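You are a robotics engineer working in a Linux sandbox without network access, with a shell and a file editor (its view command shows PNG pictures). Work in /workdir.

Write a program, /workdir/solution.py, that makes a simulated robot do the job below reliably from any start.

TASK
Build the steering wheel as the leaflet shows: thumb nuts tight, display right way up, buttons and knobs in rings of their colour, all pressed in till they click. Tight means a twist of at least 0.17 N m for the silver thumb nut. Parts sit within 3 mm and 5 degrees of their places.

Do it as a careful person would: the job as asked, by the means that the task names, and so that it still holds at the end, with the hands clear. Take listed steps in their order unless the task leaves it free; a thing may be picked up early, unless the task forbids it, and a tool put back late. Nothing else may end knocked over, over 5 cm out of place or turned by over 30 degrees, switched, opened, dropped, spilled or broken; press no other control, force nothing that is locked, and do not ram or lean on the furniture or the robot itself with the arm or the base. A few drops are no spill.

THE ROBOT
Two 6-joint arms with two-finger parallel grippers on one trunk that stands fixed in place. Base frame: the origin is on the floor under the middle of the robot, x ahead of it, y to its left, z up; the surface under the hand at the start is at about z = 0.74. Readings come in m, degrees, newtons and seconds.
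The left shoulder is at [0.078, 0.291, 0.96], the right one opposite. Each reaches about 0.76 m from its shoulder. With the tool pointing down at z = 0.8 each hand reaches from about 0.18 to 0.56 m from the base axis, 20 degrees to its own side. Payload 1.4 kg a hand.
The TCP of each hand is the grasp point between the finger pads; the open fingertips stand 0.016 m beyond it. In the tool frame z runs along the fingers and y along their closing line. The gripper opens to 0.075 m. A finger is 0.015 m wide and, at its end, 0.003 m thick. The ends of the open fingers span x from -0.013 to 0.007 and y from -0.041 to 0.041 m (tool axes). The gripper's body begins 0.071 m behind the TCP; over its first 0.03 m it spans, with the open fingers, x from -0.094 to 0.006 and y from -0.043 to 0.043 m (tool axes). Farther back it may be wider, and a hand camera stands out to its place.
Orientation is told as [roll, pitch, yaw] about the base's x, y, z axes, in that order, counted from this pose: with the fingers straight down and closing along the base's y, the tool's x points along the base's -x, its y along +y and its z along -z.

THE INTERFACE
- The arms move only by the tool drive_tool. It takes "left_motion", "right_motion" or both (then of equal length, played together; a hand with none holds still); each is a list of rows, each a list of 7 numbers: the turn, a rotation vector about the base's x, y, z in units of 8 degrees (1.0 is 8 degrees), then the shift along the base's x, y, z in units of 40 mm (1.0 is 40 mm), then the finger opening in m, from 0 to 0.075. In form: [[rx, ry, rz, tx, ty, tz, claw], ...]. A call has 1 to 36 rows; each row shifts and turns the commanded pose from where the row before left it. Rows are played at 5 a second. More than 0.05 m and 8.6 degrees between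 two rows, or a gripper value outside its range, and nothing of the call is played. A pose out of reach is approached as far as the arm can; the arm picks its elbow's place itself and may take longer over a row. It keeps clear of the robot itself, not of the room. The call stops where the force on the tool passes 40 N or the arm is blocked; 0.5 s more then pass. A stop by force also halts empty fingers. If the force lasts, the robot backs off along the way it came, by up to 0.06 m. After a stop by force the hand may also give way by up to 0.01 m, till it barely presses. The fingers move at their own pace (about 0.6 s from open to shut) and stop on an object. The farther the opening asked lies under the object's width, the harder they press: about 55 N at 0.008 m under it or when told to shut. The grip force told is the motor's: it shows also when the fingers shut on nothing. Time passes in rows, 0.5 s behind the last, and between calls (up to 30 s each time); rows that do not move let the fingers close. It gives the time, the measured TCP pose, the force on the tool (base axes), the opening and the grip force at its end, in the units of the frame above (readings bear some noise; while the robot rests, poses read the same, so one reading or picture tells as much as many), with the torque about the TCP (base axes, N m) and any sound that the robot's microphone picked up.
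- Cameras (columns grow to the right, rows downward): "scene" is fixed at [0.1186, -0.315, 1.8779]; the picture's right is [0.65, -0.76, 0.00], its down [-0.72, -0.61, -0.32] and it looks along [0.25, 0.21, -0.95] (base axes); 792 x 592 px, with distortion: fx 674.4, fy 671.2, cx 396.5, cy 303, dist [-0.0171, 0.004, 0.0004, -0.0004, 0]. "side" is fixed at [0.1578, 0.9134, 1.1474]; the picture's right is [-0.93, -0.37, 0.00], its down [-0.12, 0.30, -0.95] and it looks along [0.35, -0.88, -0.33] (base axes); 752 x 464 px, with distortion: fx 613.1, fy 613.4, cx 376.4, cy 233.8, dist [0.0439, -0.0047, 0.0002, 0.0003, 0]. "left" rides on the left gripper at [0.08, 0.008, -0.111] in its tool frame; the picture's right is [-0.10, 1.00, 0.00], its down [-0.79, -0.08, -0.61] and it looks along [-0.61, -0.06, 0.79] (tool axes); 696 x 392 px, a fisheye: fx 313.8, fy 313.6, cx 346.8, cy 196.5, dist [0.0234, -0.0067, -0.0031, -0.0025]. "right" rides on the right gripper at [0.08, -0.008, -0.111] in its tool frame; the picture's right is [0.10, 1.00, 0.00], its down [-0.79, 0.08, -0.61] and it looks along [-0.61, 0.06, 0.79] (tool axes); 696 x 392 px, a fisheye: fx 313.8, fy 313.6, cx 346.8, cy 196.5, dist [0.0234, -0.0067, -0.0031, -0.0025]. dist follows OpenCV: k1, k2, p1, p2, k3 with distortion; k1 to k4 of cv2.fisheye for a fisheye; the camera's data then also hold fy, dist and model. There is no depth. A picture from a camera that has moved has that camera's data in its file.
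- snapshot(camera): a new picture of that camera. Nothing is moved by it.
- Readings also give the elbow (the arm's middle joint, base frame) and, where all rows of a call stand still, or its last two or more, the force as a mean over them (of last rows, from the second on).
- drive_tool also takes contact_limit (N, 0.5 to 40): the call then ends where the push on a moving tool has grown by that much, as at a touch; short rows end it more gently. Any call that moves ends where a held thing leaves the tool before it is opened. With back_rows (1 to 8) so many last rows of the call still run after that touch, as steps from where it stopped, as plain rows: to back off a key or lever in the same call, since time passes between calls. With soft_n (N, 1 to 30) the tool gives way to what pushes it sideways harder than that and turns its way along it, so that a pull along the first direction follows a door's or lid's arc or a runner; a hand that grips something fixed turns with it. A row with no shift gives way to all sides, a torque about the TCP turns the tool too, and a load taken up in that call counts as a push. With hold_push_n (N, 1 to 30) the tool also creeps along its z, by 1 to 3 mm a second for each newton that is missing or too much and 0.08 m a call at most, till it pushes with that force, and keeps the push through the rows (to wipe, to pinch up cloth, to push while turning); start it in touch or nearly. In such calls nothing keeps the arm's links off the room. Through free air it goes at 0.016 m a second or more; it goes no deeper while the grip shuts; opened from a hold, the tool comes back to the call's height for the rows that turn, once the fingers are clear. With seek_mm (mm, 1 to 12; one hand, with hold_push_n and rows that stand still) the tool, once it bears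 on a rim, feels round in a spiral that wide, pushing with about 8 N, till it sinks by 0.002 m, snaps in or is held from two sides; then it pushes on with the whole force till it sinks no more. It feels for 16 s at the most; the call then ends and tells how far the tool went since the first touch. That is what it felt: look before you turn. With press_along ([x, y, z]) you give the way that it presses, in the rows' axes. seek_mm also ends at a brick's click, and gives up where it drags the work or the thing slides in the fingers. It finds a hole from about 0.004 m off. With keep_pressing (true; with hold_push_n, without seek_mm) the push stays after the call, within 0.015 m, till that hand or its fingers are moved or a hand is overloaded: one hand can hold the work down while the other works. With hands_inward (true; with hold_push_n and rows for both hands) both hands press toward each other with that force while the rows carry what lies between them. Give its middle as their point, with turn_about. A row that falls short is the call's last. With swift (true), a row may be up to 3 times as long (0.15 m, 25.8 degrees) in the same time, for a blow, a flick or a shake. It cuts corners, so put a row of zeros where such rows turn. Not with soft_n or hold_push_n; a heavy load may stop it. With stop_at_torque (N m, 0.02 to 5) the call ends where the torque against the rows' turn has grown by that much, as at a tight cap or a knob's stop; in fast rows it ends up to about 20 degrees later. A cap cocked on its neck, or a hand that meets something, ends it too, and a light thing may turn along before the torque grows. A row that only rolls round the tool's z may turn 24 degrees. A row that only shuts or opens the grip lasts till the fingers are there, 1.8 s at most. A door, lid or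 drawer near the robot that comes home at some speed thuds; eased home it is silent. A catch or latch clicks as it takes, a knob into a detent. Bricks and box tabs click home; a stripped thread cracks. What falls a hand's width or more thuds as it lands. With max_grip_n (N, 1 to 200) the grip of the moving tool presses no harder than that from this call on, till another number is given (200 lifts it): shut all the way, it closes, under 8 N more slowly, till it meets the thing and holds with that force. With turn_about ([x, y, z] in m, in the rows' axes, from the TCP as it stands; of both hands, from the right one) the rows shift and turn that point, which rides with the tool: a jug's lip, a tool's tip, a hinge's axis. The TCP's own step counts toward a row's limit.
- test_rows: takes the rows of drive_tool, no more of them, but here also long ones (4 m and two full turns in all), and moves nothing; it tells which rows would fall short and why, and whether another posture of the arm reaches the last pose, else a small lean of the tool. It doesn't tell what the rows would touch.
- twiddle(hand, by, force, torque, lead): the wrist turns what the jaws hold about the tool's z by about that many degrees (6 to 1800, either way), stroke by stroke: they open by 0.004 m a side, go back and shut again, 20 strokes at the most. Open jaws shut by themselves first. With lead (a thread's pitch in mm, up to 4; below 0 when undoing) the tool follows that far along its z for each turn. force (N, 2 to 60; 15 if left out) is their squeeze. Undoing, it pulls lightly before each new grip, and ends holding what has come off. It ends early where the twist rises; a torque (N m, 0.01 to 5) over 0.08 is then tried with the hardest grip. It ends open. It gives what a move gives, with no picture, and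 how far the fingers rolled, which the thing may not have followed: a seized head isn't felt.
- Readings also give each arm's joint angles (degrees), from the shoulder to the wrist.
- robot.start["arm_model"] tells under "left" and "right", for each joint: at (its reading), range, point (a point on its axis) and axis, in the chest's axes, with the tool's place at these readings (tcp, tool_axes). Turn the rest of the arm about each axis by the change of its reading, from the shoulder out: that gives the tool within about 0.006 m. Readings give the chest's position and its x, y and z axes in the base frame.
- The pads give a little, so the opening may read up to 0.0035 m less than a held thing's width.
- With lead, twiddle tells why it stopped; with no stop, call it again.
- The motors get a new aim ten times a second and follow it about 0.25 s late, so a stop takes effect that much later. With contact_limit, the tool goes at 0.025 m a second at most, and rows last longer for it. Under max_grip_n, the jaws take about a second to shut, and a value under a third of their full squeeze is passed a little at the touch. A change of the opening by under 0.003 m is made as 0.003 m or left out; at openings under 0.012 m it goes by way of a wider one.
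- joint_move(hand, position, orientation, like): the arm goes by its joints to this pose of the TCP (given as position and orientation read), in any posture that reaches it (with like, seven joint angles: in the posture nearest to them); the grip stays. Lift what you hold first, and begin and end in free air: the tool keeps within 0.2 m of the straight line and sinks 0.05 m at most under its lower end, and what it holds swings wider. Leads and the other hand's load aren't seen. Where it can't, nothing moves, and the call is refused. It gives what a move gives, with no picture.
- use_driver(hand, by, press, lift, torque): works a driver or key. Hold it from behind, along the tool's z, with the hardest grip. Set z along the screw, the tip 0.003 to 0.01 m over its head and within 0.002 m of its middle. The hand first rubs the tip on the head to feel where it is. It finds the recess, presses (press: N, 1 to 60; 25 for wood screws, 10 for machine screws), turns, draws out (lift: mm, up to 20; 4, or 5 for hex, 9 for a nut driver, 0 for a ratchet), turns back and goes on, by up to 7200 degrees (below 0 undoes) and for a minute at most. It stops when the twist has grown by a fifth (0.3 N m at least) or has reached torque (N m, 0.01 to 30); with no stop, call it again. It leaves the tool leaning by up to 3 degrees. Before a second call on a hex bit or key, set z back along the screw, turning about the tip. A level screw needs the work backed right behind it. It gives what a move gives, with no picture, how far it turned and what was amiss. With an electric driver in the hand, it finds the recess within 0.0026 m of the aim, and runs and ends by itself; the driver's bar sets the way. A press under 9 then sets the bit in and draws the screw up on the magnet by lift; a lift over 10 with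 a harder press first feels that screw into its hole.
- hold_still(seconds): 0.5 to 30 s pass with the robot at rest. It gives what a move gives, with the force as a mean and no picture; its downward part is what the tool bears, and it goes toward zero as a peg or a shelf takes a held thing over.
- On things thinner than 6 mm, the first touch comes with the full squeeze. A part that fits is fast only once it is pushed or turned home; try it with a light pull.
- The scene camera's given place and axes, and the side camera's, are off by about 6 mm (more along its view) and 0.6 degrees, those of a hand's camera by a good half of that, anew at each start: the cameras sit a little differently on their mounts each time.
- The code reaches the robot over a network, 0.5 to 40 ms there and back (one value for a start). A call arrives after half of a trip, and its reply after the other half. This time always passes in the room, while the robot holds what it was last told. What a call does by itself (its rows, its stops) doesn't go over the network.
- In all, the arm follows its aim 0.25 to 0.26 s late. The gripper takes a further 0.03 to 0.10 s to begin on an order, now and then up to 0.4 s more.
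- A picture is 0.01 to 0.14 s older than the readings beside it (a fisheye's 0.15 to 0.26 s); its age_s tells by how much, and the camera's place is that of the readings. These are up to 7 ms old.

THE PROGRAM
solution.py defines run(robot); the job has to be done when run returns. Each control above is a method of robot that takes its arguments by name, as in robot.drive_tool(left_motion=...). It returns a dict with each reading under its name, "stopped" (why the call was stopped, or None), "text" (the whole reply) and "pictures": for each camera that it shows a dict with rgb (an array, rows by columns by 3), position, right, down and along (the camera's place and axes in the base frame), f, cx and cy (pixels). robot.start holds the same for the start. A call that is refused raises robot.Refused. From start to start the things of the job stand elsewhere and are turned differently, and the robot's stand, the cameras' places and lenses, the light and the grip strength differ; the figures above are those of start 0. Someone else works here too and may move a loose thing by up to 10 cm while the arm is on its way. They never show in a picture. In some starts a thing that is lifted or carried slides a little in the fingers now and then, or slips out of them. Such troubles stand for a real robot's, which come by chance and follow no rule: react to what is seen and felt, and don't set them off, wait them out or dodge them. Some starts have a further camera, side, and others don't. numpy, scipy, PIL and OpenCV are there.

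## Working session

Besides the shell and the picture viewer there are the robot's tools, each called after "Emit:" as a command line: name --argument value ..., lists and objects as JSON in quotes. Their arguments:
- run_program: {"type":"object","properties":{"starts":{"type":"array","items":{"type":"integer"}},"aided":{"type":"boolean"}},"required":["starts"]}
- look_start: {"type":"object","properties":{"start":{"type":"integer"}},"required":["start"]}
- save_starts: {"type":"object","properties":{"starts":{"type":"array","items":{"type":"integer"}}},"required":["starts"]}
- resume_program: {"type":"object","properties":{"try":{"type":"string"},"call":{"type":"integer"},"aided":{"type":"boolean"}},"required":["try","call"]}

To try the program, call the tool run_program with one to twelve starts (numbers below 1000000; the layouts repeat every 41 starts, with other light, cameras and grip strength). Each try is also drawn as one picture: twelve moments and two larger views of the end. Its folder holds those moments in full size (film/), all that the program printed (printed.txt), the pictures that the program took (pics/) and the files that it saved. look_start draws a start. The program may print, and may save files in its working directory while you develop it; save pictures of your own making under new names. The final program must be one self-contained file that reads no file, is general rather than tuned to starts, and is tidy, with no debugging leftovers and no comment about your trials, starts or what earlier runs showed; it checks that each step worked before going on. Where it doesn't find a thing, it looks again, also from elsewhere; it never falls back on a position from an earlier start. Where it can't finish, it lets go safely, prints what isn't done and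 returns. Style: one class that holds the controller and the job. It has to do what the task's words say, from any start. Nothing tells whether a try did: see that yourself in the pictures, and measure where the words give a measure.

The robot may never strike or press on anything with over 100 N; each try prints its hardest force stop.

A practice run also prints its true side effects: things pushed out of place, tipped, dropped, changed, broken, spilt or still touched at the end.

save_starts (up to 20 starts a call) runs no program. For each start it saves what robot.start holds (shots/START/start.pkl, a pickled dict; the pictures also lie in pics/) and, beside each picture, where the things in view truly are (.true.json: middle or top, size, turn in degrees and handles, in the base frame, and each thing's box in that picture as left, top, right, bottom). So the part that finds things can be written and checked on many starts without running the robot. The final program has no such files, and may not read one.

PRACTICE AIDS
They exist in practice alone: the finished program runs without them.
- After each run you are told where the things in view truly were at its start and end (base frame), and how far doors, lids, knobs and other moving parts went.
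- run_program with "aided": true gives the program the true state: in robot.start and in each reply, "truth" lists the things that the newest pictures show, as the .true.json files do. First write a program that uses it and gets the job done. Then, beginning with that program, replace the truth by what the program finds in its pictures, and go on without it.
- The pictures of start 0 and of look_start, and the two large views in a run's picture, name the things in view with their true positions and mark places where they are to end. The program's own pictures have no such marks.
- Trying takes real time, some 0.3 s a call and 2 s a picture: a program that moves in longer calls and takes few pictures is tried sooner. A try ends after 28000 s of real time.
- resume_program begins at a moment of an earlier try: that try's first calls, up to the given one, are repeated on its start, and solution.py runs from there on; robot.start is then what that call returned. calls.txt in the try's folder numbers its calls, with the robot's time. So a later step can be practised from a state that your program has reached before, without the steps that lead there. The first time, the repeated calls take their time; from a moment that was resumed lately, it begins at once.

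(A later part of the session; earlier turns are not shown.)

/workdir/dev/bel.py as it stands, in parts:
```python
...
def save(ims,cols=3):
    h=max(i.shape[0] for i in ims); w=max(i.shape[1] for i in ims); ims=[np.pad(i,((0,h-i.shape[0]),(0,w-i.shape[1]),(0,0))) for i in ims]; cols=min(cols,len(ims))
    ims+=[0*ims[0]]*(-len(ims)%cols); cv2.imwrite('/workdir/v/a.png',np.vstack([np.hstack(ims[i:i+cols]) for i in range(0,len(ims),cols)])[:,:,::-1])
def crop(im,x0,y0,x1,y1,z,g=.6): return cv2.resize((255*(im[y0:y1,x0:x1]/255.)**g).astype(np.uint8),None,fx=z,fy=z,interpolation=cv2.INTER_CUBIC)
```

Emit:
run_program --starts '[308,309,311,312,314,315,318,320,321,323,325,327]' --aided true

```text
start 308: the program ran to its end; ended at 2010 s after 939 calls; force stops 0; side effects: none; picture: runs/043_start308/film.png
truly, at the start (base frame, m): shift paddle bar middle [0.304, 0.243, 0.764], turned -88.0 degrees; wheel spacer middle [0.319, -0.193, 0.747], turned -160.0 degrees; steering wheel plate middle [0.46, 0.207, 0.764], turned -99.0 degrees; clamp plate middle [0.305, -0.356, 0.744], turned 167.0 degrees; silver thumb nut middle [0.32, 0.085, 0.746], turned -4.0 degrees; silver thumb nut middle [0.324, -0.057, 0.746], turned -83.0 degrees; silver thumb nut middle [0.3, -0.105, 0.746], turned -106.0 degrees; red push button middle [0.186, -0.101, 0.749], turned -46.0 degrees; yellow push button middle [0.19, 0.055, 0.749], turned 32.0 degrees; white push button middle [0.252, -0.27, 0.749], turned -97.0 degrees; green push button middle [0.188, 0.001, 0.749], turned 8.0 degrees; orange push button middle [0.201, -0.291, 0.749], turned -86.0 degrees; blue push button middle [0.31, 0.043, 0.749], turned 24.0 degrees; purple rotary knob middle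 [0.41, -0.344, 0.755], turned -92.0 degrees; gold rotary knob middle [0.434, -0.484, 0.751], turned 167.0 degrees; dash display middle [0.476, -0.376, 0.756], turned -92.0 degrees
truly, at the end (base frame, m): shift paddle bar middle [0.437, -0.045, 0.782], turned -90.0 degrees; wheel spacer middle [0.429, -0.046, 0.791], turned -89.0 degrees; steering wheel plate middle [0.448, -0.046, 0.8], turned -90.0 degrees; clamp plate middle [0.429, -0.045, 0.806], turned -89.0 degrees; silver thumb nut middle [0.447, -0.072, 0.816], turned -85.0 degrees; silver thumb nut middle [0.447, -0.018, 0.816], turned -70.0 degrees; silver thumb nut middle [0.411, -0.045, 0.816], turned -116.0 degrees; red push button middle [0.498, 0.053, 0.803], turned 94.0 degrees; yellow push button middle [0.508, 0.02, 0.803], turned 148.0 degrees; white push button middle [0.472, 0.017, 0.803], turned 164.0 degrees; green push button middle [0.499, -0.143, 0.803], turned 123.0 degrees; orange push button middle [0.509, -0.11, 0.803], turned -81.0 degrees; blue push button middle [0.473, -0.107, 0.803], turned -108.0 degrees; purple rotary knob middle [0.4, 0.008, 0.805], turned -31.0 degrees; gold rotary knob middle [0.401, -0.1, 0.805], turned -137.0 degrees; dash display middle [0.499, -0.045, 0.806], turned -90.0 degrees
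Trouble: the red button does not show under the fingers.
The steering wheel is built.

start 309: the program ran to its end; ended at 2242 s after 1068 calls; force stops 0; side effects: none; picture: runs/043_start309/film.png
truly, at the start (base frame, m): shift paddle bar middle [0.273, 0.285, 0.764], turned -79.0 degrees; wheel spacer middle [0.283, -0.355, 0.747], turned 54.0 degrees; steering wheel plate middle [0.507, 0.36, 0.764], turned -101.0 degrees; clamp plate middle [0.276, -0.251, 0.744], turned -24.0 degrees; silver thumb nut middle [0.393, 0.157, 0.746], turned 155.0 degrees; silver thumb nut middle [0.359, 0.084, 0.746], turned 64.0 degrees; silver thumb nut middle [0.343, 0.021, 0.746], turned -167.0 degrees; red push button middle [0.359, -0.153, 0.749], turned 52.0 degrees; yellow push button middle [0.346, 0.148, 0.749], turned 179.0 degrees; white push button middle [0.234, -0.062, 0.749], turned 120.0 degrees; green push button middle [0.224, 0.127, 0.749], turned 143.0 degrees; orange push button middle [0.355, -0.096, 0.749], turned 80.0 degrees; blue push button middle [0.222, 0.031, 0.749], turned 19.0 degrees; purple rotary knob middle [0.509, -0.332, 0.755], turned -110.0 degrees; gold rotary knob middle [0.375, -0.447, 0.751], turned -122.0 degrees; dash display middle [0.562, -0.382, 0.756], turned -110.0 degrees
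truly, at the end (base frame, m): shift paddle bar middle [0.487, 0.004, 0.782], turned -90.0 degrees; wheel spacer middle [0.479, 0.005, 0.791], turned -89.0 degrees; steering wheel plate middle [0.498, 0.004, 0.8], turned -90.0 degrees; clamp plate middle [0.48, 0.005, 0.806], turned -90.0 degrees; silver thumb nut middle [0.497, 0.032, 0.816], turned 154.0 degrees; silver thumb nut middle [0.497, -0.022, 0.816], turned 29.0 degrees; silver thumb nut middle [0.461, 0.005, 0.816], turned -165.0 degrees; red push button middle [0.549, 0.102, 0.803], turned 117.0 degrees; yellow push button middle [0.559, 0.069, 0.803], turned 60.0 degrees; white push button middle [0.523, 0.066, 0.803], turned -176.0 degrees; green push button middle [0.549, -0.094, 0.803], turned -99.0 degrees; orange push button middle [0.559, -0.061, 0.803], turned -106.0 degrees; blue push button middle [0.523, -0.058, 0.803], turned -143.0 degrees; purple rotary knob middle [0.451, 0.058, 0.805], turned -66.0 degrees; gold rotary knob middle [0.451, -0.05, 0.805], turned -72.0 degrees; dash display middle [0.549, 0.004, 0.806], turned -89.0 degrees
Trouble: the paddle bar is held askew.
Trouble: the paddle bar is held askew.
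Trouble: the fingers met something beside the green button.
The steering wheel is built.

start 311: the program ran to its end; ended at 2055 s after 1062 calls; force stops 2, the hardest at 46 N; side effects: none; picture: runs/043_start311/film.png
truly, at the start (base frame, m): shift paddle bar middle [0.281, 0.243, 0.764], turned -83.0 degrees; wheel spacer middle [0.62, -0.34, 0.747], turned 145.0 degrees; steering wheel plate middle [0.493, 0.163, 0.764], turned -87.0 degrees; clamp plate middle [0.333, -0.434, 0.744], turned 143.0 degrees; silver thumb nut middle [0.348, -0.034, 0.746], turned 45.0 degrees; silver thumb nut middle [0.342, -0.091, 0.746], turned -155.0 degrees; silver thumb nut middle [0.389, -0.237, 0.746], turned -105.0 degrees; red push button middle [0.234, -0.153, 0.749], turned -168.0 degrees; yellow push button middle [0.353, 0.032, 0.749], turned 35.0 degrees; white push button middle [0.342, -0.197, 0.749], turned -32.0 degrees; green push button middle [0.226, 0.002, 0.749], turned -14.0 degrees; orange push button middle [0.236, -0.301, 0.749], turned 19.0 degrees; blue push button middle [0.234, -0.091, 0.749], turned -155.0 degrees; purple rotary knob middle [0.46, -0.435, 0.755], turned -90.0 degrees; gold rotary knob middle [0.46, -0.495, 0.755], turned -90.0 degrees; dash display middle [0.527, -0.465, 0.756], turned -90.0 degrees
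truly, at the end (base frame, m): shift paddle bar middle [0.486, -0.095, 0.782], turned -90.0 degrees; wheel spacer middle [0.479, -0.095, 0.791], turned -90.0 degrees; steering wheel plate middle [0.498, -0.096, 0.8], turned -90.0 degrees; clamp plate middle [0.479, -0.095, 0.806], turned -90.0 degrees; silver thumb nut middle [0.497, -0.068, 0.816], turned 80.0 degrees; silver thumb nut middle [0.497, -0.122, 0.816], turned -172.0 degrees; silver thumb nut middle [0.461, -0.095, 0.816], turned -111.0 degrees; red push button middle [0.549, 0.002, 0.803], turned 144.0 degrees; yellow push button middle [0.559, -0.031, 0.803], turned 108.0 degrees; white push button middle [0.523, -0.034, 0.803], turned -153.0 degrees; green push button middle [0.549, -0.194, 0.803], turned -158.0 degrees; orange push button middle [0.559, -0.161, 0.803], turned 143.0 degrees; blue push button middle [0.523, -0.158, 0.803], turned -123.0 degrees; purple rotary knob middle [0.451, -0.042, 0.805], turned -40.0 degrees; gold rotary knob middle [0.451, -0.15, 0.805], turned -45.0 degrees; dash display middle [0.549, -0.096, 0.806], turned -90.0 degrees
Trouble: the right grip does not show under the fingers.
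The steering wheel is built.

start 312: the program ran to its end; ended at 2200 s after 1089 calls; force stops 0; side effects: none; picture: runs/043_start312/film.png
truly, at the start (base frame, m): shift paddle bar middle [0.271, 0.363, 0.764], turned -79.0 degrees; wheel spacer middle [0.375, -0.19, 0.747], turned 13.0 degrees; steering wheel plate middle [0.524, 0.298, 0.764], turned -78.0 degrees; clamp plate middle [0.326, -0.347, 0.744], turned -70.0 degrees; silver thumb nut middle [0.367, 0.099, 0.746], turned -100.0 degrees; silver thumb nut middle [0.353, 0.015, 0.746], turned 114.0 degrees; silver thumb nut middle [0.379, -0.08, 0.746], turned -30.0 degrees; red push button middle [0.234, -0.043, 0.749], turned -125.0 degrees; yellow push button middle [0.23, 0.166, 0.749], turned -120.0 degrees; white push button middle [0.288, -0.017, 0.758], turned -90.0 degrees; green push button middle [0.288, 0.127, 0.758], turned -90.0 degrees; orange push button middle [0.234, -0.196, 0.749], turned 118.0 degrees; blue push button middle [0.234, 0.069, 0.749], turned -65.0 degrees; purple rotary knob middle [0.46, -0.285, 0.755], turned -90.0 degrees; gold rotary knob middle [0.46, -0.345, 0.755], turned -90.0 degrees; dash display middle [0.608, -0.235, 0.752], turned -74.0 degrees
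truly, at the end (base frame, m): shift paddle bar middle [0.487, 0.055, 0.782], turned -91.0 degrees; wheel spacer middle [0.48, 0.055, 0.791], turned -90.0 degrees; steering wheel plate middle [0.498, 0.055, 0.8], turned -90.0 degrees; clamp plate middle [0.479, 0.055, 0.806], turned -89.0 degrees; silver thumb nut middle [0.497, 0.028, 0.816], turned -103.0 degrees; silver thumb nut middle [0.461, 0.055, 0.816], turned 107.0 degrees; silver thumb nut middle [0.497, 0.082, 0.816], turned -47.0 degrees; red push button middle [0.548, 0.153, 0.803], turned 168.0 degrees; yellow push button middle [0.558, 0.12, 0.803], turned 111.0 degrees; white push button middle [0.522, 0.117, 0.803], turned -43.0 degrees; green push button middle [0.55, -0.043, 0.803], turned -126.0 degrees; orange push button middle [0.559, -0.01, 0.803], turned -118.0 degrees; blue push button middle [0.523, -0.007, 0.803], turned 162.0 degrees; purple rotary knob middle [0.45, 0.108, 0.805], turned -67.0 degrees; gold rotary knob middle [0.451, 0.0, 0.805], turned -40.0 degrees; dash display middle [0.549, 0.055, 0.806], turned -90.0 degrees
Trouble: the spacer slipped out of the fingers.
Trouble: the yellow button does not show under the fingers.
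The steering wheel is built.

start 314: the program ran to its end; ended at 2217 s after 1087 calls; force stops 0; side effects: none; picture: runs/043_start314/film.png
truly, at the start (base frame, m): shift paddle bar middle [0.329, 0.406, 0.764], turned -95.0 degrees; wheel spacer middle [0.364, -0.148, 0.747], turned -92.0 degrees; steering wheel plate middle [0.529, 0.337, 0.764], turned -86.0 degrees; clamp plate middle [0.301, -0.326, 0.744], turned 27.0 degrees; silver thumb nut middle [0.355, 0.176, 0.746], turned -60.0 degrees; silver thumb nut middle [0.382, 0.056, 0.746], turned 95.0 degrees; silver thumb nut middle [0.387, -0.015, 0.746], turned -96.0 degrees; red push button middle [0.328, 0.006, 0.749], turned -155.0 degrees; yellow push button middle [0.236, 0.154, 0.749], turned -15.0 degrees; white push button middle [0.288, -0.017, 0.758], turned -90.0 degrees; green push button middle [0.288, 0.127, 0.758], turned -90.0 degrees; orange push button middle [0.384, -0.226, 0.749], turned -81.0 degrees; blue push button middle [0.226, 0.015, 0.749], turned 3.0 degrees; purple rotary knob middle [0.459, -0.268, 0.755], turned -86.0 degrees; gold rotary knob middle [0.538, -0.475, 0.751], turned 1.0 degrees; dash display middle [0.743, -0.262, 0.752], turned 118.0 degrees
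truly, at the end (base frame, m): shift paddle bar middle [0.487, 0.054, 0.782], turned -89.0 degrees; wheel spacer middle [0.479, 0.055, 0.791], turned -90.0 degrees; steering wheel plate middle [0.498, 0.054, 0.8], turned -90.0 degrees; clamp plate middle [0.48, 0.055, 0.806], turned -90.0 degrees; silver thumb nut middle [0.497, 0.028, 0.816], turned -76.0 degrees; silver thumb nut middle [0.461, 0.055, 0.816], turned 44.0 degrees; silver thumb nut middle [0.497, 0.082, 0.816], turned -120.0 degrees; red push button middle [0.549, 0.152, 0.803], turned 138.0 degrees; yellow push button middle [0.559, 0.119, 0.803], turned 156.0 degrees; white push button middle [0.523, 0.116, 0.803], turned -50.0 degrees; green push button middle [0.549, -0.044, 0.803], turned -121.0 degrees; orange push button middle [0.559, -0.011, 0.803], turned -120.0 degrees; blue push button middle [0.523, -0.008, 0.803], turned -139.0 degrees; purple rotary knob middle [0.451, 0.108, 0.805], turned -39.0 degrees; gold rotary knob middle [0.451, 0.0, 0.805], turned 67.0 degrees; dash display middle [0.549, 0.054, 0.806], turned -91.0 degrees
Trouble: the display does not show under the fingers.
The steering wheel is built.

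start 315: the program ran to its end; ended at 1942 s after 988 calls; force stops 0; side effects: none; picture: runs/043_start315/film.png
truly, at the start (base frame, m): shift paddle bar middle [0.313, 0.174, 0.764], turned -79.0 degrees; wheel spacer middle [0.384, -0.364, 0.747], turned -92.0 degrees; steering wheel plate middle [0.549, 0.081, 0.764], turned -81.0 degrees; clamp plate middle [0.348, -0.543, 0.744], turned 83.0 degrees; silver thumb nut middle [0.383, -0.078, 0.746], turned -108.0 degrees; silver thumb nut middle [0.377, -0.129, 0.746], turned -92.0 degrees; silver thumb nut middle [0.388, -0.285, 0.746], turned -81.0 degrees; red push button middle [0.342, -0.175, 0.749], turned -146.0 degrees; yellow push button middle [0.322, 0.037, 0.749], turned -124.0 degrees; white push button middle [0.344, -0.232, 0.749], turned -165.0 degrees; green push button middle [0.362, -0.016, 0.749], turned -73.0 degrees; orange push button middle [0.298, -0.309, 0.749], turned -110.0 degrees; blue push button middle [0.246, -0.218, 0.749], turned 115.0 degrees; purple rotary knob middle [0.46, -0.485, 0.755], turned -90.0 degrees; gold rotary knob middle [0.46, -0.545, 0.755], turned -90.0 degrees; dash display middle [0.527, -0.515, 0.756], turned -90.0 degrees
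truly, at the end (base frame, m): shift paddle bar middle [0.487, -0.146, 0.782], turned -90.0 degrees; wheel spacer middle [0.479, -0.145, 0.791], turned -90.0 degrees; steering wheel plate middle [0.498, -0.145, 0.8], turned -90.0 degrees; clamp plate middle [0.479, -0.145, 0.806], turned -90.0 degrees; silver thumb nut middle [0.497, -0.118, 0.816], turned -111.0 degrees; silver thumb nut middle [0.497, -0.172, 0.816], turned -117.0 degrees; silver thumb nut middle [0.461, -0.145, 0.816], turned -119.0 degrees; red push button middle [0.548, -0.047, 0.803], turned 164.0 degrees; yellow push button middle [0.558, -0.08, 0.803], turned 149.0 degrees; white push button middle [0.522, -0.083, 0.803], turned 102.0 degrees; green push button middle [0.549, -0.243, 0.803], turned -157.0 degrees; orange push button middle [0.559, -0.21, 0.803], turned -173.0 degrees; blue push button middle [0.523, -0.207, 0.803], turned -153.0 degrees; purple rotary knob middle [0.45, -0.091, 0.805], turned -30.0 degrees; gold rotary knob middle [0.451, -0.199, 0.805], turned -41.0 degrees; dash display middle [0.549, -0.145, 0.806], turned -90.0 degrees
Trouble: the thumb nut 2 does not show under the fingers.
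The steering wheel is built.

start 318: the program ran to its end; ended at 2551 s after 1233 calls; force stops 0; side effects: none; picture: runs/043_start318/film.png
truly, at the start (base frame, m): shift paddle bar middle [0.379, 0.313, 0.764], turned -79.0 degrees; wheel spacer middle [0.358, -0.183, 0.747], turned -120.0 degrees; steering wheel plate middle [0.547, 0.327, 0.764], turned -84.0 degrees; clamp plate middle [0.335, -0.326, 0.744], turned 30.0 degrees; silver thumb nut middle [0.413, 0.111, 0.746], turned -156.0 degrees; silver thumb nut middle [0.42, -0.05, 0.746], turned -77.0 degrees; silver thumb nut middle [0.425, 0.005, 0.746], turned -103.0 degrees; red push button middle [0.293, 0.038, 0.749], turned 144.0 degrees; yellow push button middle [0.277, 0.242, 0.749], turned 141.0 degrees; white push button middle [0.338, -0.017, 0.758], turned -90.0 degrees; green push button middle [0.286, 0.171, 0.749], turned -77.0 degrees; orange push button middle [0.293, -0.073, 0.749], turned -123.0 degrees; blue push button middle [0.263, 0.102, 0.749], turned -129.0 degrees; purple rotary knob middle [0.571, -0.336, 0.755], turned -72.0 degrees; gold rotary knob middle [0.471, -0.337, 0.751], turned -98.0 degrees; dash display middle [0.644, -0.343, 0.756], turned -72.0 degrees
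truly, at the end (base frame, m): shift paddle bar middle [0.537, 0.054, 0.782], turned -90.0 degrees; wheel spacer middle [0.53, 0.055, 0.791], turned -90.0 degrees; steering wheel plate middle [0.548, 0.054, 0.8], turned -90.0 degrees; clamp plate middle [0.529, 0.055, 0.806], turned -90.0 degrees; silver thumb nut middle [0.511, 0.055, 0.816], turned -172.0 degrees; silver thumb nut middle [0.547, 0.028, 0.816], turned -54.0 degrees; silver thumb nut middle [0.547, 0.082, 0.816], turned -98.0 degrees; red push button middle [0.598, 0.153, 0.803], turned 163.0 degrees; yellow push button middle [0.608, 0.12, 0.803], turned 131.0 degrees; white push button middle [0.572, 0.116, 0.803], turned -53.0 degrees; green push button middle [0.599, -0.043, 0.803], turned -159.0 degrees; orange push button middle [0.609, -0.01, 0.803], turned -122.0 degrees; blue push button middle [0.573, -0.008, 0.803], turned -162.0 degrees; purple rotary knob middle [0.5, 0.108, 0.805], turned -22.0 degrees; gold rotary knob middle [0.501, 0.0, 0.805], turned -68.0 degrees; dash display middle [0.599, 0.055, 0.806], turned -90.0 degrees
Trouble: the display does not go in.
Trouble: something is in the way under the display.
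Trouble: something is in the way under the display.
Trouble: something is in the way under the display.
The steering wheel is built.

start 320: the program ran to its end; ended at 2015 s after 1059 calls; force stops 0; side effects: none; picture: runs/043_start320/film.png
truly, at the start (base frame, m): shift paddle bar middle [0.282, 0.23, 0.764], turned -110.0 degrees; wheel spacer middle [0.29, -0.38, 0.747], turned 36.0 degrees; steering wheel plate middle [0.515, 0.175, 0.764], turned -112.0 degrees; clamp plate middle [0.562, -0.611, 0.744], turned -96.0 degrees; silver thumb nut middle [0.356, -0.029, 0.746], turned -92.0 degrees; silver thumb nut middle [0.373, -0.073, 0.746], turned 92.0 degrees; silver thumb nut middle [0.374, -0.174, 0.746], turned -161.0 degrees; red push button middle [0.248, -0.107, 0.749], turned 153.0 degrees; yellow push button middle [0.363, 0.029, 0.749], turned -111.0 degrees; white push button middle [0.297, -0.292, 0.749], turned 15.0 degrees; green push button middle [0.302, 0.076, 0.749], turned 75.0 degrees; orange push button middle [0.327, -0.125, 0.749], turned -148.0 degrees; blue push button middle [0.237, 0.019, 0.749], turned -60.0 degrees; purple rotary knob middle [0.393, -0.398, 0.755], turned -99.0 degrees; gold rotary knob middle [0.383, -0.457, 0.755], turned -99.0 degrees; dash display middle [0.581, -0.48, 0.752], turned -62.0 degrees
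truly, at the end (base frame, m): shift paddle bar middle [0.487, -0.094, 0.782], turned -90.0 degrees; wheel spacer middle [0.479, -0.094, 0.791], turned -90.0 degrees; steering wheel plate middle [0.498, -0.095, 0.8], turned -90.0 degrees; clamp plate middle [0.479, -0.095, 0.806], turned -90.0 degrees; silver thumb nut middle [0.497, -0.068, 0.816], turned -111.0 degrees; silver thumb nut middle [0.461, -0.095, 0.816], turned 24.0 degrees; silver thumb nut middle [0.497, -0.122, 0.816], turned -168.0 degrees; red push button middle [0.548, 0.003, 0.803], turned -97.0 degrees; yellow push button middle [0.558, -0.029, 0.803], turned 120.0 degrees; white push button middle [0.522, -0.033, 0.803], turned 124.0 degrees; green push button middle [0.549, -0.193, 0.803], turned 162.0 degrees; orange push button middle [0.559, -0.159, 0.803], turned -140.0 degrees; blue push button middle [0.523, -0.157, 0.803], turned -153.0 degrees; purple rotary knob middle [0.45, -0.041, 0.805], turned -59.0 degrees; gold rotary knob middle [0.451, -0.149, 0.805], turned -59.0 degrees; dash display middle [0.549, -0.095, 0.806], turned -90.0 degrees
The steering wheel is built.

start 321: the program ran to its end; ended at 2548 s after 1210 calls; force stops 1, the hardest at 41 N; side effects: none; picture: runs/043_start321/film.png
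truly, at the start (base frame, m): shift paddle bar middle [0.325, 0.294, 0.764], turned -78.0 degrees; wheel spacer middle [0.394, -0.176, 0.747], turned -58.0 degrees; steering wheel plate middle [0.565, 0.306, 0.764], turned -81.0 degrees; clamp plate middle [0.388, -0.358, 0.744], turned -75.0 degrees; silver thumb nut middle [0.372, 0.048, 0.746], turned -98.0 degrees; silver thumb nut middle [0.36, -0.03, 0.746], turned 100.0 degrees; silver thumb nut middle [0.362, -0.092, 0.746], turned -147.0 degrees; red push button middle [0.213, -0.047, 0.749], turned -177.0 degrees; yellow push button middle [0.361, 0.116, 0.749], turned -55.0 degrees; white push button middle [0.24, -0.089, 0.749], turned -95.0 degrees; green push button middle [0.235, 0.057, 0.749], turned 141.0 degrees; orange push button middle [0.309, -0.166, 0.749], turned 101.0 degrees; blue push button middle [0.24, 0.007, 0.749], turned -119.0 degrees; purple rotary knob middle [0.279, -0.397, 0.751], turned 176.0 degrees; gold rotary knob middle [0.562, -0.478, 0.751], turned 73.0 degrees; dash display middle [0.565, -0.298, 0.756], turned -113.0 degrees
truly, at the end (base frame, m): shift paddle bar middle [0.487, 0.004, 0.782], turned -90.0 degrees; wheel spacer middle [0.479, 0.005, 0.791], turned -90.0 degrees; steering wheel plate middle [0.498, 0.004, 0.8], turned -90.0 degrees; clamp plate middle [0.479, 0.005, 0.806], turned -90.0 degrees; silver thumb nut middle [0.497, 0.032, 0.816], turned -82.0 degrees; silver thumb nut middle [0.461, 0.005, 0.816], turned 97.0 degrees; silver thumb nut middle [0.497, -0.022, 0.816], turned -152.0 degrees; red push button middle [0.548, 0.103, 0.803], turned 144.0 degrees; yellow push button middle [0.558, 0.07, 0.803], turned 153.0 degrees; white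 push button middle [0.522, 0.066, 0.803], turned -162.0 degrees; green push button middle [0.549, -0.093, 0.803], turned -164.0 degrees; orange push button middle [0.559, -0.06, 0.803], turned 170.0 degrees; blue push button middle [0.523, -0.058, 0.803], turned -129.0 degrees; purple rotary knob middle [0.45, 0.058, 0.805], turned 157.0 degrees; gold rotary knob middle [0.451, -0.05, 0.805], turned 118.0 degrees; dash display middle [0.549, 0.005, 0.806], turned -90.0 degrees
Trouble: the paddle bar does not sit at its seat.
Trouble: the paddle bar is not where it was.
Trouble: the spacer slipped out of the fingers.
Trouble: the left grip is held askew.
The steering wheel is built.

start 323: the program ran to its end; ended at 2428 s after 1185 calls; force stops 0; side effects: none; picture: runs/043_start323/film.png
truly, at the start (base frame, m): shift paddle bar middle [0.297, 0.352, 0.764], turned -75.0 degrees; wheel spacer middle [0.377, -0.225, 0.747], turned -178.0 degrees; steering wheel plate middle [0.493, 0.296, 0.764], turned -97.0 degrees; clamp plate middle [0.643, -0.335, 0.744], turned 9.0 degrees; silver thumb nut middle [0.371, 0.082, 0.746], turned -111.0 degrees; silver thumb nut middle [0.389, 0.007, 0.747], turned -96.0 degrees; silver thumb nut middle [0.349, -0.161, 0.746], turned 95.0 degrees; red push button middle [0.339, 0.027, 0.749], turned -175.0 degrees; yellow push button middle [0.288, 0.125, 0.758], turned -90.0 degrees; white push button middle [0.241, -0.03, 0.749], turned 76.0 degrees; green push button middle [0.212, 0.062, 0.749], turned -74.0 degrees; orange push button middle [0.235, -0.073, 0.749], turned -82.0 degrees; blue push button middle [0.288, 0.029, 0.758], turned -90.0 degrees; purple rotary knob middle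 [0.46, -0.335, 0.755], turned -90.0 degrees; gold rotary knob middle [0.396, -0.4, 0.751], turned -129.0 degrees; dash display middle [0.527, -0.365, 0.756], turned -90.0 degrees
truly, at the end (base frame, m): shift paddle bar middle [0.487, 0.004, 0.782], turned -90.0 degrees; wheel spacer middle [0.479, 0.005, 0.791], turned -90.0 degrees; steering wheel plate middle [0.498, 0.004, 0.8], turned -90.0 degrees; clamp plate middle [0.479, 0.004, 0.806], turned -90.0 degrees; silver thumb nut middle [0.497, 0.032, 0.816], turned -95.0 degrees; silver thumb nut middle [0.461, 0.005, 0.816], turned -124.0 degrees; silver thumb nut middle [0.497, -0.022, 0.816], turned 97.0 degrees; red push button middle [0.549, 0.102, 0.803], turned -152.0 degrees; yellow push button middle [0.559, 0.069, 0.803], turned -13.0 degrees; white push button middle [0.523, 0.066, 0.803], turned -147.0 degrees; green push button middle [0.549, -0.094, 0.803], turned 159.0 degrees; orange push button middle [0.559, -0.061, 0.803], turned -157.0 degrees; blue push button middle [0.523, -0.058, 0.803], turned -127.0 degrees; purple rotary knob middle [0.451, 0.058, 0.805], turned 13.0 degrees; gold rotary knob middle [0.451, -0.05, 0.805], turned -83.0 degrees; dash display middle [0.549, 0.004, 0.806], turned -90.0 degrees
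Trouble: the left grip does not show under the fingers.
Trouble: the thumb nut 1 is not tight.
Trouble: the purple knob slipped out of the fingers.
Trouble: the right grip has turned in the fingers.
The steering wheel is built.

start 325: the program ran to its end; ended at 2826 s after 1333 calls; force stops 2, the hardest at 41 N; side effects: none; picture: runs/043_start325/film.png
truly, at the start (base frame, m): shift paddle bar middle [0.413, 0.159, 0.764], turned -86.0 degrees; wheel spacer middle [0.679, -0.133, 0.747], turned 36.0 degrees; steering wheel plate middle [0.64, 0.174, 0.764], turned -92.0 degrees; clamp plate middle [0.366, -0.383, 0.744], turned -178.0 degrees; silver thumb nut middle [0.475, -0.082, 0.746], turned 54.0 degrees; silver thumb nut middle [0.468, -0.16, 0.746], turned -69.0 degrees; silver thumb nut middle [0.466, -0.273, 0.746], turned -12.0 degrees; red push button middle [0.421, -0.257, 0.749], turned -92.0 degrees; yellow push button middle [0.333, 0.045, 0.749], turned 172.0 degrees; white push button middle [0.357, -0.318, 0.749], turned 84.0 degrees; green push button middle [0.338, -0.106, 0.749], turned 19.0 degrees; orange push button middle [0.319, -0.168, 0.749], turned -75.0 degrees; blue push button middle [0.388, -0.121, 0.758], turned -90.0 degrees; purple rotary knob middle [0.617, -0.475, 0.755], turned -93.0 degrees; gold rotary knob middle [0.509, -0.578, 0.751], turned 22.0 degrees; dash display middle [0.682, -0.509, 0.756], turned -93.0 degrees
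truly, at the end (base frame, m): shift paddle bar middle [0.587, -0.145, 0.782], turned -89.0 degrees; wheel spacer middle [0.58, -0.145, 0.791], turned -90.0 degrees; steering wheel plate middle [0.598, -0.146, 0.8], turned -90.0 degrees; clamp plate middle [0.578, -0.145, 0.806], turned -90.0 degrees; silver thumb nut middle [0.561, -0.145, 0.816], turned 15.0 degrees; silver thumb nut middle [0.597, -0.118, 0.816], turned -79.0 degrees; silver thumb nut middle [0.597, -0.172, 0.816], turned 2.0 degrees; red push button middle [0.648, -0.047, 0.803], turned 119.0 degrees; yellow push button middle [0.659, -0.08, 0.803], turned 119.0 degrees; white push button middle [0.623, -0.083, 0.803], turned 165.0 degrees; green push button middle [0.65, -0.243, 0.803], turned 179.0 degrees; orange push button middle [0.66, -0.21, 0.803], turned -128.0 degrees; blue push button middle [0.624, -0.207, 0.803], turned -97.0 degrees; purple rotary knob middle [0.551, -0.092, 0.805], turned -37.0 degrees; gold rotary knob middle [0.552, -0.2, 0.805], turned 76.0 degrees; dash display middle [0.649, -0.145, 0.806], turned -90.0 degrees
Trouble: the spacer does not show under the fingers.
Trouble: the display slipped out of the fingers.
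Trouble: the display slipped out of the fingers.
Trouble: the display slipped out of the fingers.
Trouble: the display slipped out of the fingers.
Trouble: the display slipped out of the fingers.
The steering wheel is built.

start 327: the program ran to its end; ended at 2582 s after 1199 calls; force stops 0; side effects: none; picture: runs/043_start327/film.png
truly, at the start (base frame, m): shift paddle bar middle [0.381, 0.287, 0.764], turned -92.0 degrees; wheel spacer middle [0.467, -0.333, 0.747], turned 36.0 degrees; steering wheel plate middle [0.595, 0.311, 0.764], turned -101.0 degrees; clamp plate middle [0.386, -0.475, 0.744], turned 84.0 degrees; silver thumb nut middle [0.472, -0.112, 0.746], turned -104.0 degrees; silver thumb nut middle [0.461, 0.075, 0.746], turned -120.0 degrees; silver thumb nut middle [0.474, -0.236, 0.746], turned -130.0 degrees; red push button middle [0.388, -0.069, 0.758], turned -90.0 degrees; yellow push button middle [0.363, 0.157, 0.749], turned -101.0 degrees; white push button middle [0.43, -0.126, 0.749], turned 79.0 degrees; green push button middle [0.328, 0.063, 0.749], turned -115.0 degrees; orange push button middle [0.413, -0.241, 0.749], turned -73.0 degrees; blue push button middle [0.438, -0.06, 0.749], turned -79.0 degrees; purple rotary knob middle [0.636, -0.397, 0.755], turned -89.0 degrees; gold rotary knob middle [0.542, -0.504, 0.751], turned -52.0 degrees; dash display middle [0.704, -0.425, 0.756], turned -89.0 degrees
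truly, at the end (base frame, m): shift paddle bar middle [0.587, -0.046, 0.782], turned -90.0 degrees; wheel spacer middle [0.579, -0.045, 0.791], turned -90.0 degrees; steering wheel plate middle [0.598, -0.045, 0.8], turned -90.0 degrees; clamp plate middle [0.578, -0.045, 0.806], turned -90.0 degrees; silver thumb nut middle [0.597, -0.072, 0.816], turned -102.0 degrees; silver thumb nut middle [0.561, -0.045, 0.816], turned -152.0 degrees; silver thumb nut middle [0.597, -0.018, 0.816], turned -123.0 degrees; red push button middle [0.649, 0.053, 0.803], turned -73.0 degrees; yellow push button middle [0.659, 0.02, 0.803], turned 118.0 degrees; white push button middle [0.623, 0.017, 0.803], turned -167.0 degrees; green push button middle [0.649, -0.143, 0.803], turned -116.0 degrees; orange push button middle [0.659, -0.11, 0.803], turned -123.0 degrees; blue push button middle [0.623, -0.107, 0.803], turned -164.0 degrees; purple rotary knob middle [0.551, 0.009, 0.805], turned -47.0 degrees; gold rotary knob middle [0.551, -0.099, 0.805], turned -8.0 degrees; dash display middle [0.649, -0.045, 0.806], turned -90.0 degrees
Trouble: the thumb nut 1 is not tight.
Trouble: the thumb nut 3 is not tight.
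Trouble: the display has turned in the fingers.
The steering wheel is built.
```

```bash
cd /workdir; ls runs/043_start308/film; python - <<'E'
from PIL import Image
import glob
fs=sorted(glob.glob('runs/043_start308/film/*'))
for f in fs: print(f, Image.open(f).size)
print(Image.open('runs/043_start308/film.png').size)
E
ls dev
```

```text
00_0s.png
01_67s.png
02_107s.png
03_190s.png
04_312s.png
05_484s.png
06_667s.png
07_924s.png
08_1147s.png
09_1416s.png
10_1662s.png
11_2010s.png
runs/043_start308/film/00_0s.png (640, 400)
runs/043_start308/film/01_67s.png (640, 400)
runs/043_start308/film/02_107s.png (640, 400)
runs/043_start308/film/03_190s.png (640, 400)
runs/043_start308/film/04_312s.png (640, 400)
runs/043_start308/film/05_484s.png (640, 400)
runs/043_start308/film/06_667s.png (640, 400)
runs/043_start308/film/07_924s.png (640, 400)
runs/043_start308/film/08_1147s.png (640, 400)
runs/043_start308/film/09_1416s.png (640, 400)
runs/043_start308/film/10_1662s.png (640, 400)
runs/043_start308/film/11_2010s.png (640, 400)
(1280, 1000)
K
L
M
__pycache__
aid.py
aid2.py
bel.py
cal.pkl
cal1.py
cal2.py
cam.py
cf.py
ck.py
core.py
d1.py
d2.py
d3.py
dif.py
disp.py
disp2.py
disp3.py
dr1.py
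drags.py
e1.py
e2.py
e3.py
e4.py
e5.py
e6.py
e7.py
e8.py
e9.py
ed.py
ex.py
far.py
g1.py
g2.py
g3.py
g4.py
g5.py
g6.py
g7.py
g8.py
g9.py
gq.py
gr.py
gripviews.pkl
gv.py
hook.py
inhand.py
ins.py
ins2.py
ins3.py
ins4.pkl
ins4.py
ins5.py
ins6.py
ins7.py
j1.py
j3.py
jig.pkl
jig3.pkl
jigcmp.py
jigs.pkl
kin.py
kin0.py
lb.py
lf.py
lg.py
lj.py
lj2.py
lj3.py
longs.py
ls.py
lw.py
lw2.py
m2.py
mont.py
nut1.py
nuts.py
p1.py
p2.py
p3.py
p4.py
p5.py
p6.py
p7.py
p8.py
pins.py
pins2.py
plans.py
plates.py
plates2.py
probe
q1.py
q2.py
r1.py
recal.py
relerr.py
rt.py
s2.py
sc.py
sc2.py
sc3.py
scan.py
self2.py
self3.py
self4.py
sheet.py
shelf.py
slips.py
smoke.py
sq.py
st.py
supp.py
t1.py
t10.py
t2.py
t3.py
t4.py
t5.py
t6.py
t7.py
t8.py
t9.py
tab.py
tcperr.py
tcpfit.py
tcpfit2.py
tcpfit3.py
track.py
turned.py
wheel.pkl
wheelscore.py
wide.py
worlds
x1.py
x1f.py
z1.py
```

View /workdir/runs/043_start325/film.png

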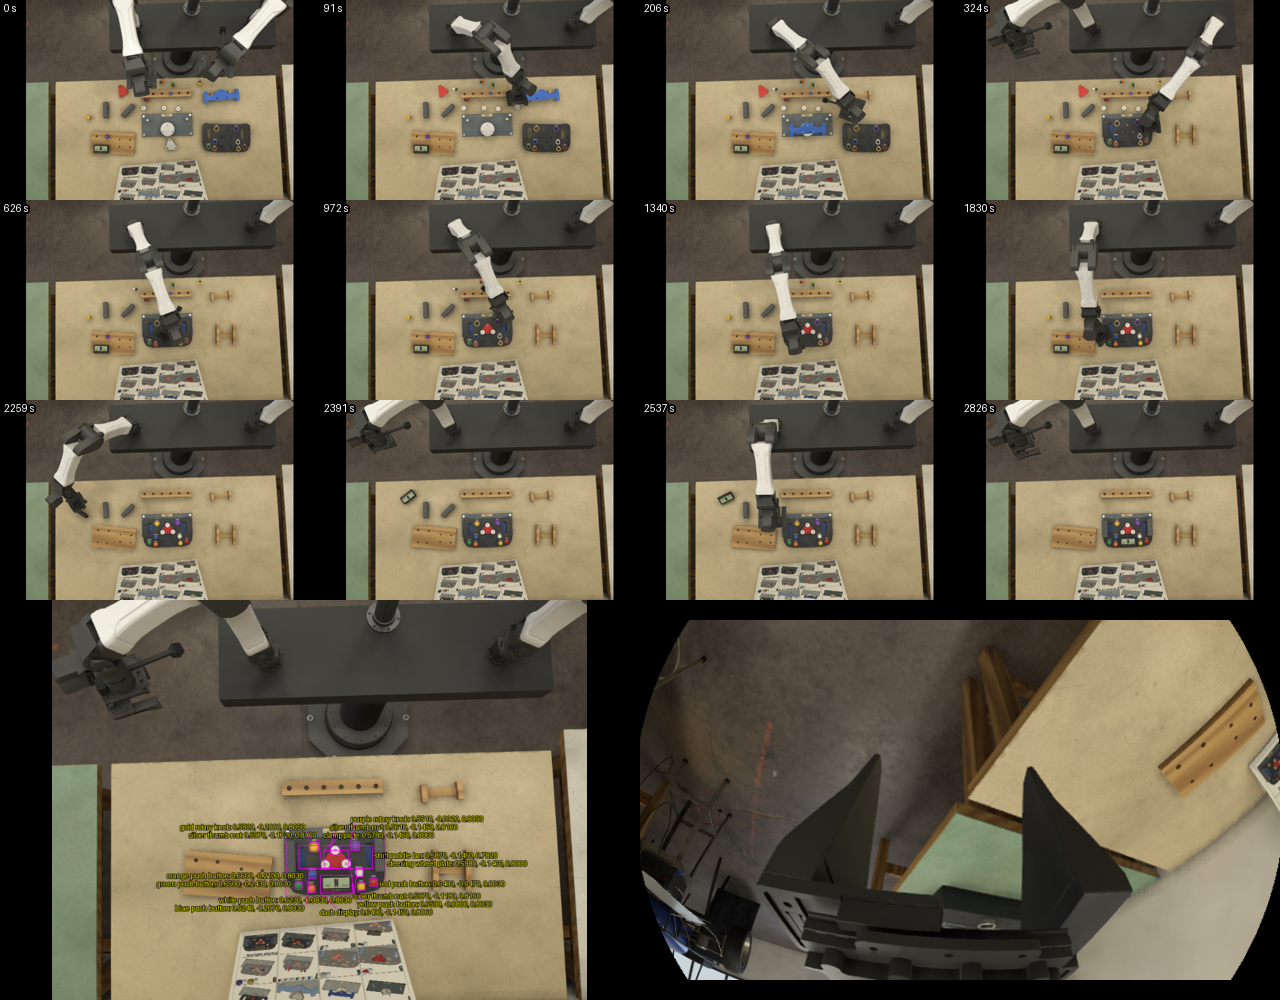

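```bash
cd /workdir; grep "====\|TROUBLE\|plan ->\|plan_dra\|plan_load" runs/043_start325/log.txt | sed -n '/==== display/,$p' | cut -c1-170
```

```text
[915] ==== display  t1956
[915]   plan -> right cost 6.27 tool [ 677 -485  773  -72   49   12] rel pitch 50 w50.7 ROUGH -21 12
[919]   plan -> right cost 6.41 tool [ 676 -504  773  -66   49   12] rel pitch 50 w53.1 ROUGH -26 12
[919]   plan_draw -> tray right tool [ 706 -494  780   90  -10  -40] move [-34.1  11.5  -0. ] board [ 651.3 -447.3  739.5  -93.2    0.3]
[932] ==== display  t1992
[932]   plan -> right cost 3.97 tool [ 643 -491  773  -85   48   12] rel pitch 49 w46.9 relay
[936]   plan -> right cost 4.14 tool [ 645 -500  772  -84   44   14] rel pitch 46 w47.5 relay
[936]   plan_draw -> None
[949]   plan_load -> sqTrue w45.2 place [346  54 748 -40   0] tool [340  54 771 -31  44  14]
[950] TROUBLE in drive the display slipped out of the fingers
[951] ==== display  t2028
[996]   plan -> right cost 2.27 tool [ 638 -471  774  -42   38    0] rel pitch 38 w43.9 ROUGH -2 0
[1004]   plan -> right cost 3.13 tool [ 637 -472  773  -48   44  -12] rel pitch 44 w45.8 ROUGH 3 11
[1017]   plan_load -> sqFalse w45.6 place [ 454 -594  748 -120    0] tool [ 456 -589  765 -123   43   10]
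[1024] ==== display  t2223
[1024]   plan -> right cost 1.63 tool [ 448 -596  769   52   40  -14] rel pitch 42 w47.5 seat
[1028]   plan -> right cost 1.60 tool [ 451 -601  769   51   40  -14] rel pitch 42 w47.5 seat
[1038]   plan_load -> sqTrue w45.2 place [ 382 -594  748  140    0] tool [ 381 -590  770  -46   40  -13]
[1039] TROUBLE in drive the display slipped out of the fingers
[1040] ==== display  t2260
[1042]   plan -> right cost 2.38 tool [ 478 -621  770   48   16   -4] rel pitch 95 w18.7 ROUGH -4 -84
[1050]   plan -> right cost 2.34 tool [ 476 -618  770   48   16   -4] rel pitch 95 w19.0 ROUGH -5 -84
[1063]   plan_load -> sqFalse w15.2 place [ 382 -594  763  140   52] tool [ 380 -595  774  -40   15  -38]
[1064] TROUBLE in drive the display slipped out of the fingers
[1065] ==== display  t2308
[1067]   plan -> right cost 1.47 tool [ 331 -618  769  -40   48  -12] rel pitch 49 w46.9 seat
[1071]   plan -> right cost 2.44 tool [ 337 -624  765  -36    0  -20] rel pitch 3 w44.7 ROUGH -3 3
[1081]   plan_load -> sqTrue w43.6 place [ 364 -540  748  120    0] tool [ 363 -541  766  -62    0    1]
[1089] ==== display  t2354
[1089]   plan -> right cost 1.48 tool [ 364 -532  769  -68   48  -12] rel pitch 49 w46.9 seat
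[1093]   plan -> right cost 1.48 tool [ 363 -537  769  -68   48  -12] rel pitch 49 w46.9 seat
[1103]   plan_load -> sqTrue w45.2 place [ 454 -666  748  140    0] tool [ 451 -661  769  -46   48  -10]
[1104] TROUBLE in drive the display slipped out of the fingers
[1105] ==== display  t2388
[1107]   plan -> right cost 1.48 tool [ 390 -571  769  -61   48  -12] rel pitch 49 w46.9 seat
[1111]   plan -> right cost 1.48 tool [ 393 -571  769  -61   48  -12] rel pitch 49 w46.9 seat
[1120] TROUBLE in drive the display slipped out of the fingers
[1121] ==== display  t2422
[1166]   plan -> right cost 1.72 tool [ 403 -585  768  -73   30  -18] rel pitch 35 w47.8 seat
[1170]   plan -> right cost 2.56 tool [ 401 -587  766  -66   16  -24] rel pitch 16 w43.3 ROUGH -1 -1
[1180]   plan_load -> sqTrue w43.4 place [ 454 -594  748  140    0] tool [ 451 -593  768  -41   16   -1]
[1188] ==== display  t2599
[1188]   plan -> right cost 1.49 tool [ 451 -587  769  -48   48  -12] rel pitch 49 w46.9 seat
[1192]   plan -> right cost 1.49 tool [ 451 -586  769  -48   48  -12] rel pitch 49 w46.9 seat
[1202]   plan_load -> sqTrue w45.2 seat
[1226] ==== left grip  t2661
[1226]   plan -> right cost 0.25 tool [ 463 -482  767    1   36    0] rel pitch 36 w28.0 seat
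[1230]   plan -> right cost 0.25 tool [ 462 -483  767    1   36    0] rel pitch 36 w28.0 seat
[1240]   plan_load -> sqTrue w27.2 seat
[1259] ==== right grip  t2712
[1259]   plan -> right cost 0.08 tool [ 474 -357  767  -46   20    0] rel pitch 20 w28.0 seat
[1263]   plan -> right cost 0.08 tool [ 473 -357  767  -46   20    0] rel pitch 20 w28.0 seat
[1273]   plan_load -> sqTrue w27.2 seat
```

```bash
cd /workdir; cat > dev/ends.py <<'E'
"""ends.py run [starts]: the last moment of each try, cropped"""
import sys,glob,numpy as np
from PIL import Image, ImageDraw
run=sys.argv[1]; ds=sorted(glob.glob(f'/workdir/runs/{run}_start*'))
if sys.argv[2:]: ds=[d for d in ds if d.split('start')[-1] in sys.argv[2:]]
W,H=480,300; out=Image.new('RGB',(W*3,H*((len(ds)+2)//3)))
for i,d in enumerate(ds):
    im=Image.open(sorted(glob.glob(d+'/film/*'))[-1]).convert('RGB'); a=np.asarray(im).astype(int)
    red=(a[...,0]>150)&(a[...,1]<80)&(a[...,2]<80); red[:120]=0; red[330:]=0
    import cv2
    n,l,st,c=cv2.connectedComponentsWithStats(red.astype(np.uint8)); x,y=c[1+st[1:,4].argmax()] if n>1 else (320,250)
    t=im.crop((int(x-80),int(y-45),int(x+80),int(y+55))).resize((W,H),Image.LANCZOS); ImageDraw.Draw(t).text((4,4),d.split('start')[-1],fill=(255,0,0))
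    out.paste(t,(W*(i%3),H*(i//3)))
out.save('/workdir/v/ends.png')
E
python dev/ends.py 043
```

```text
(no output)
```

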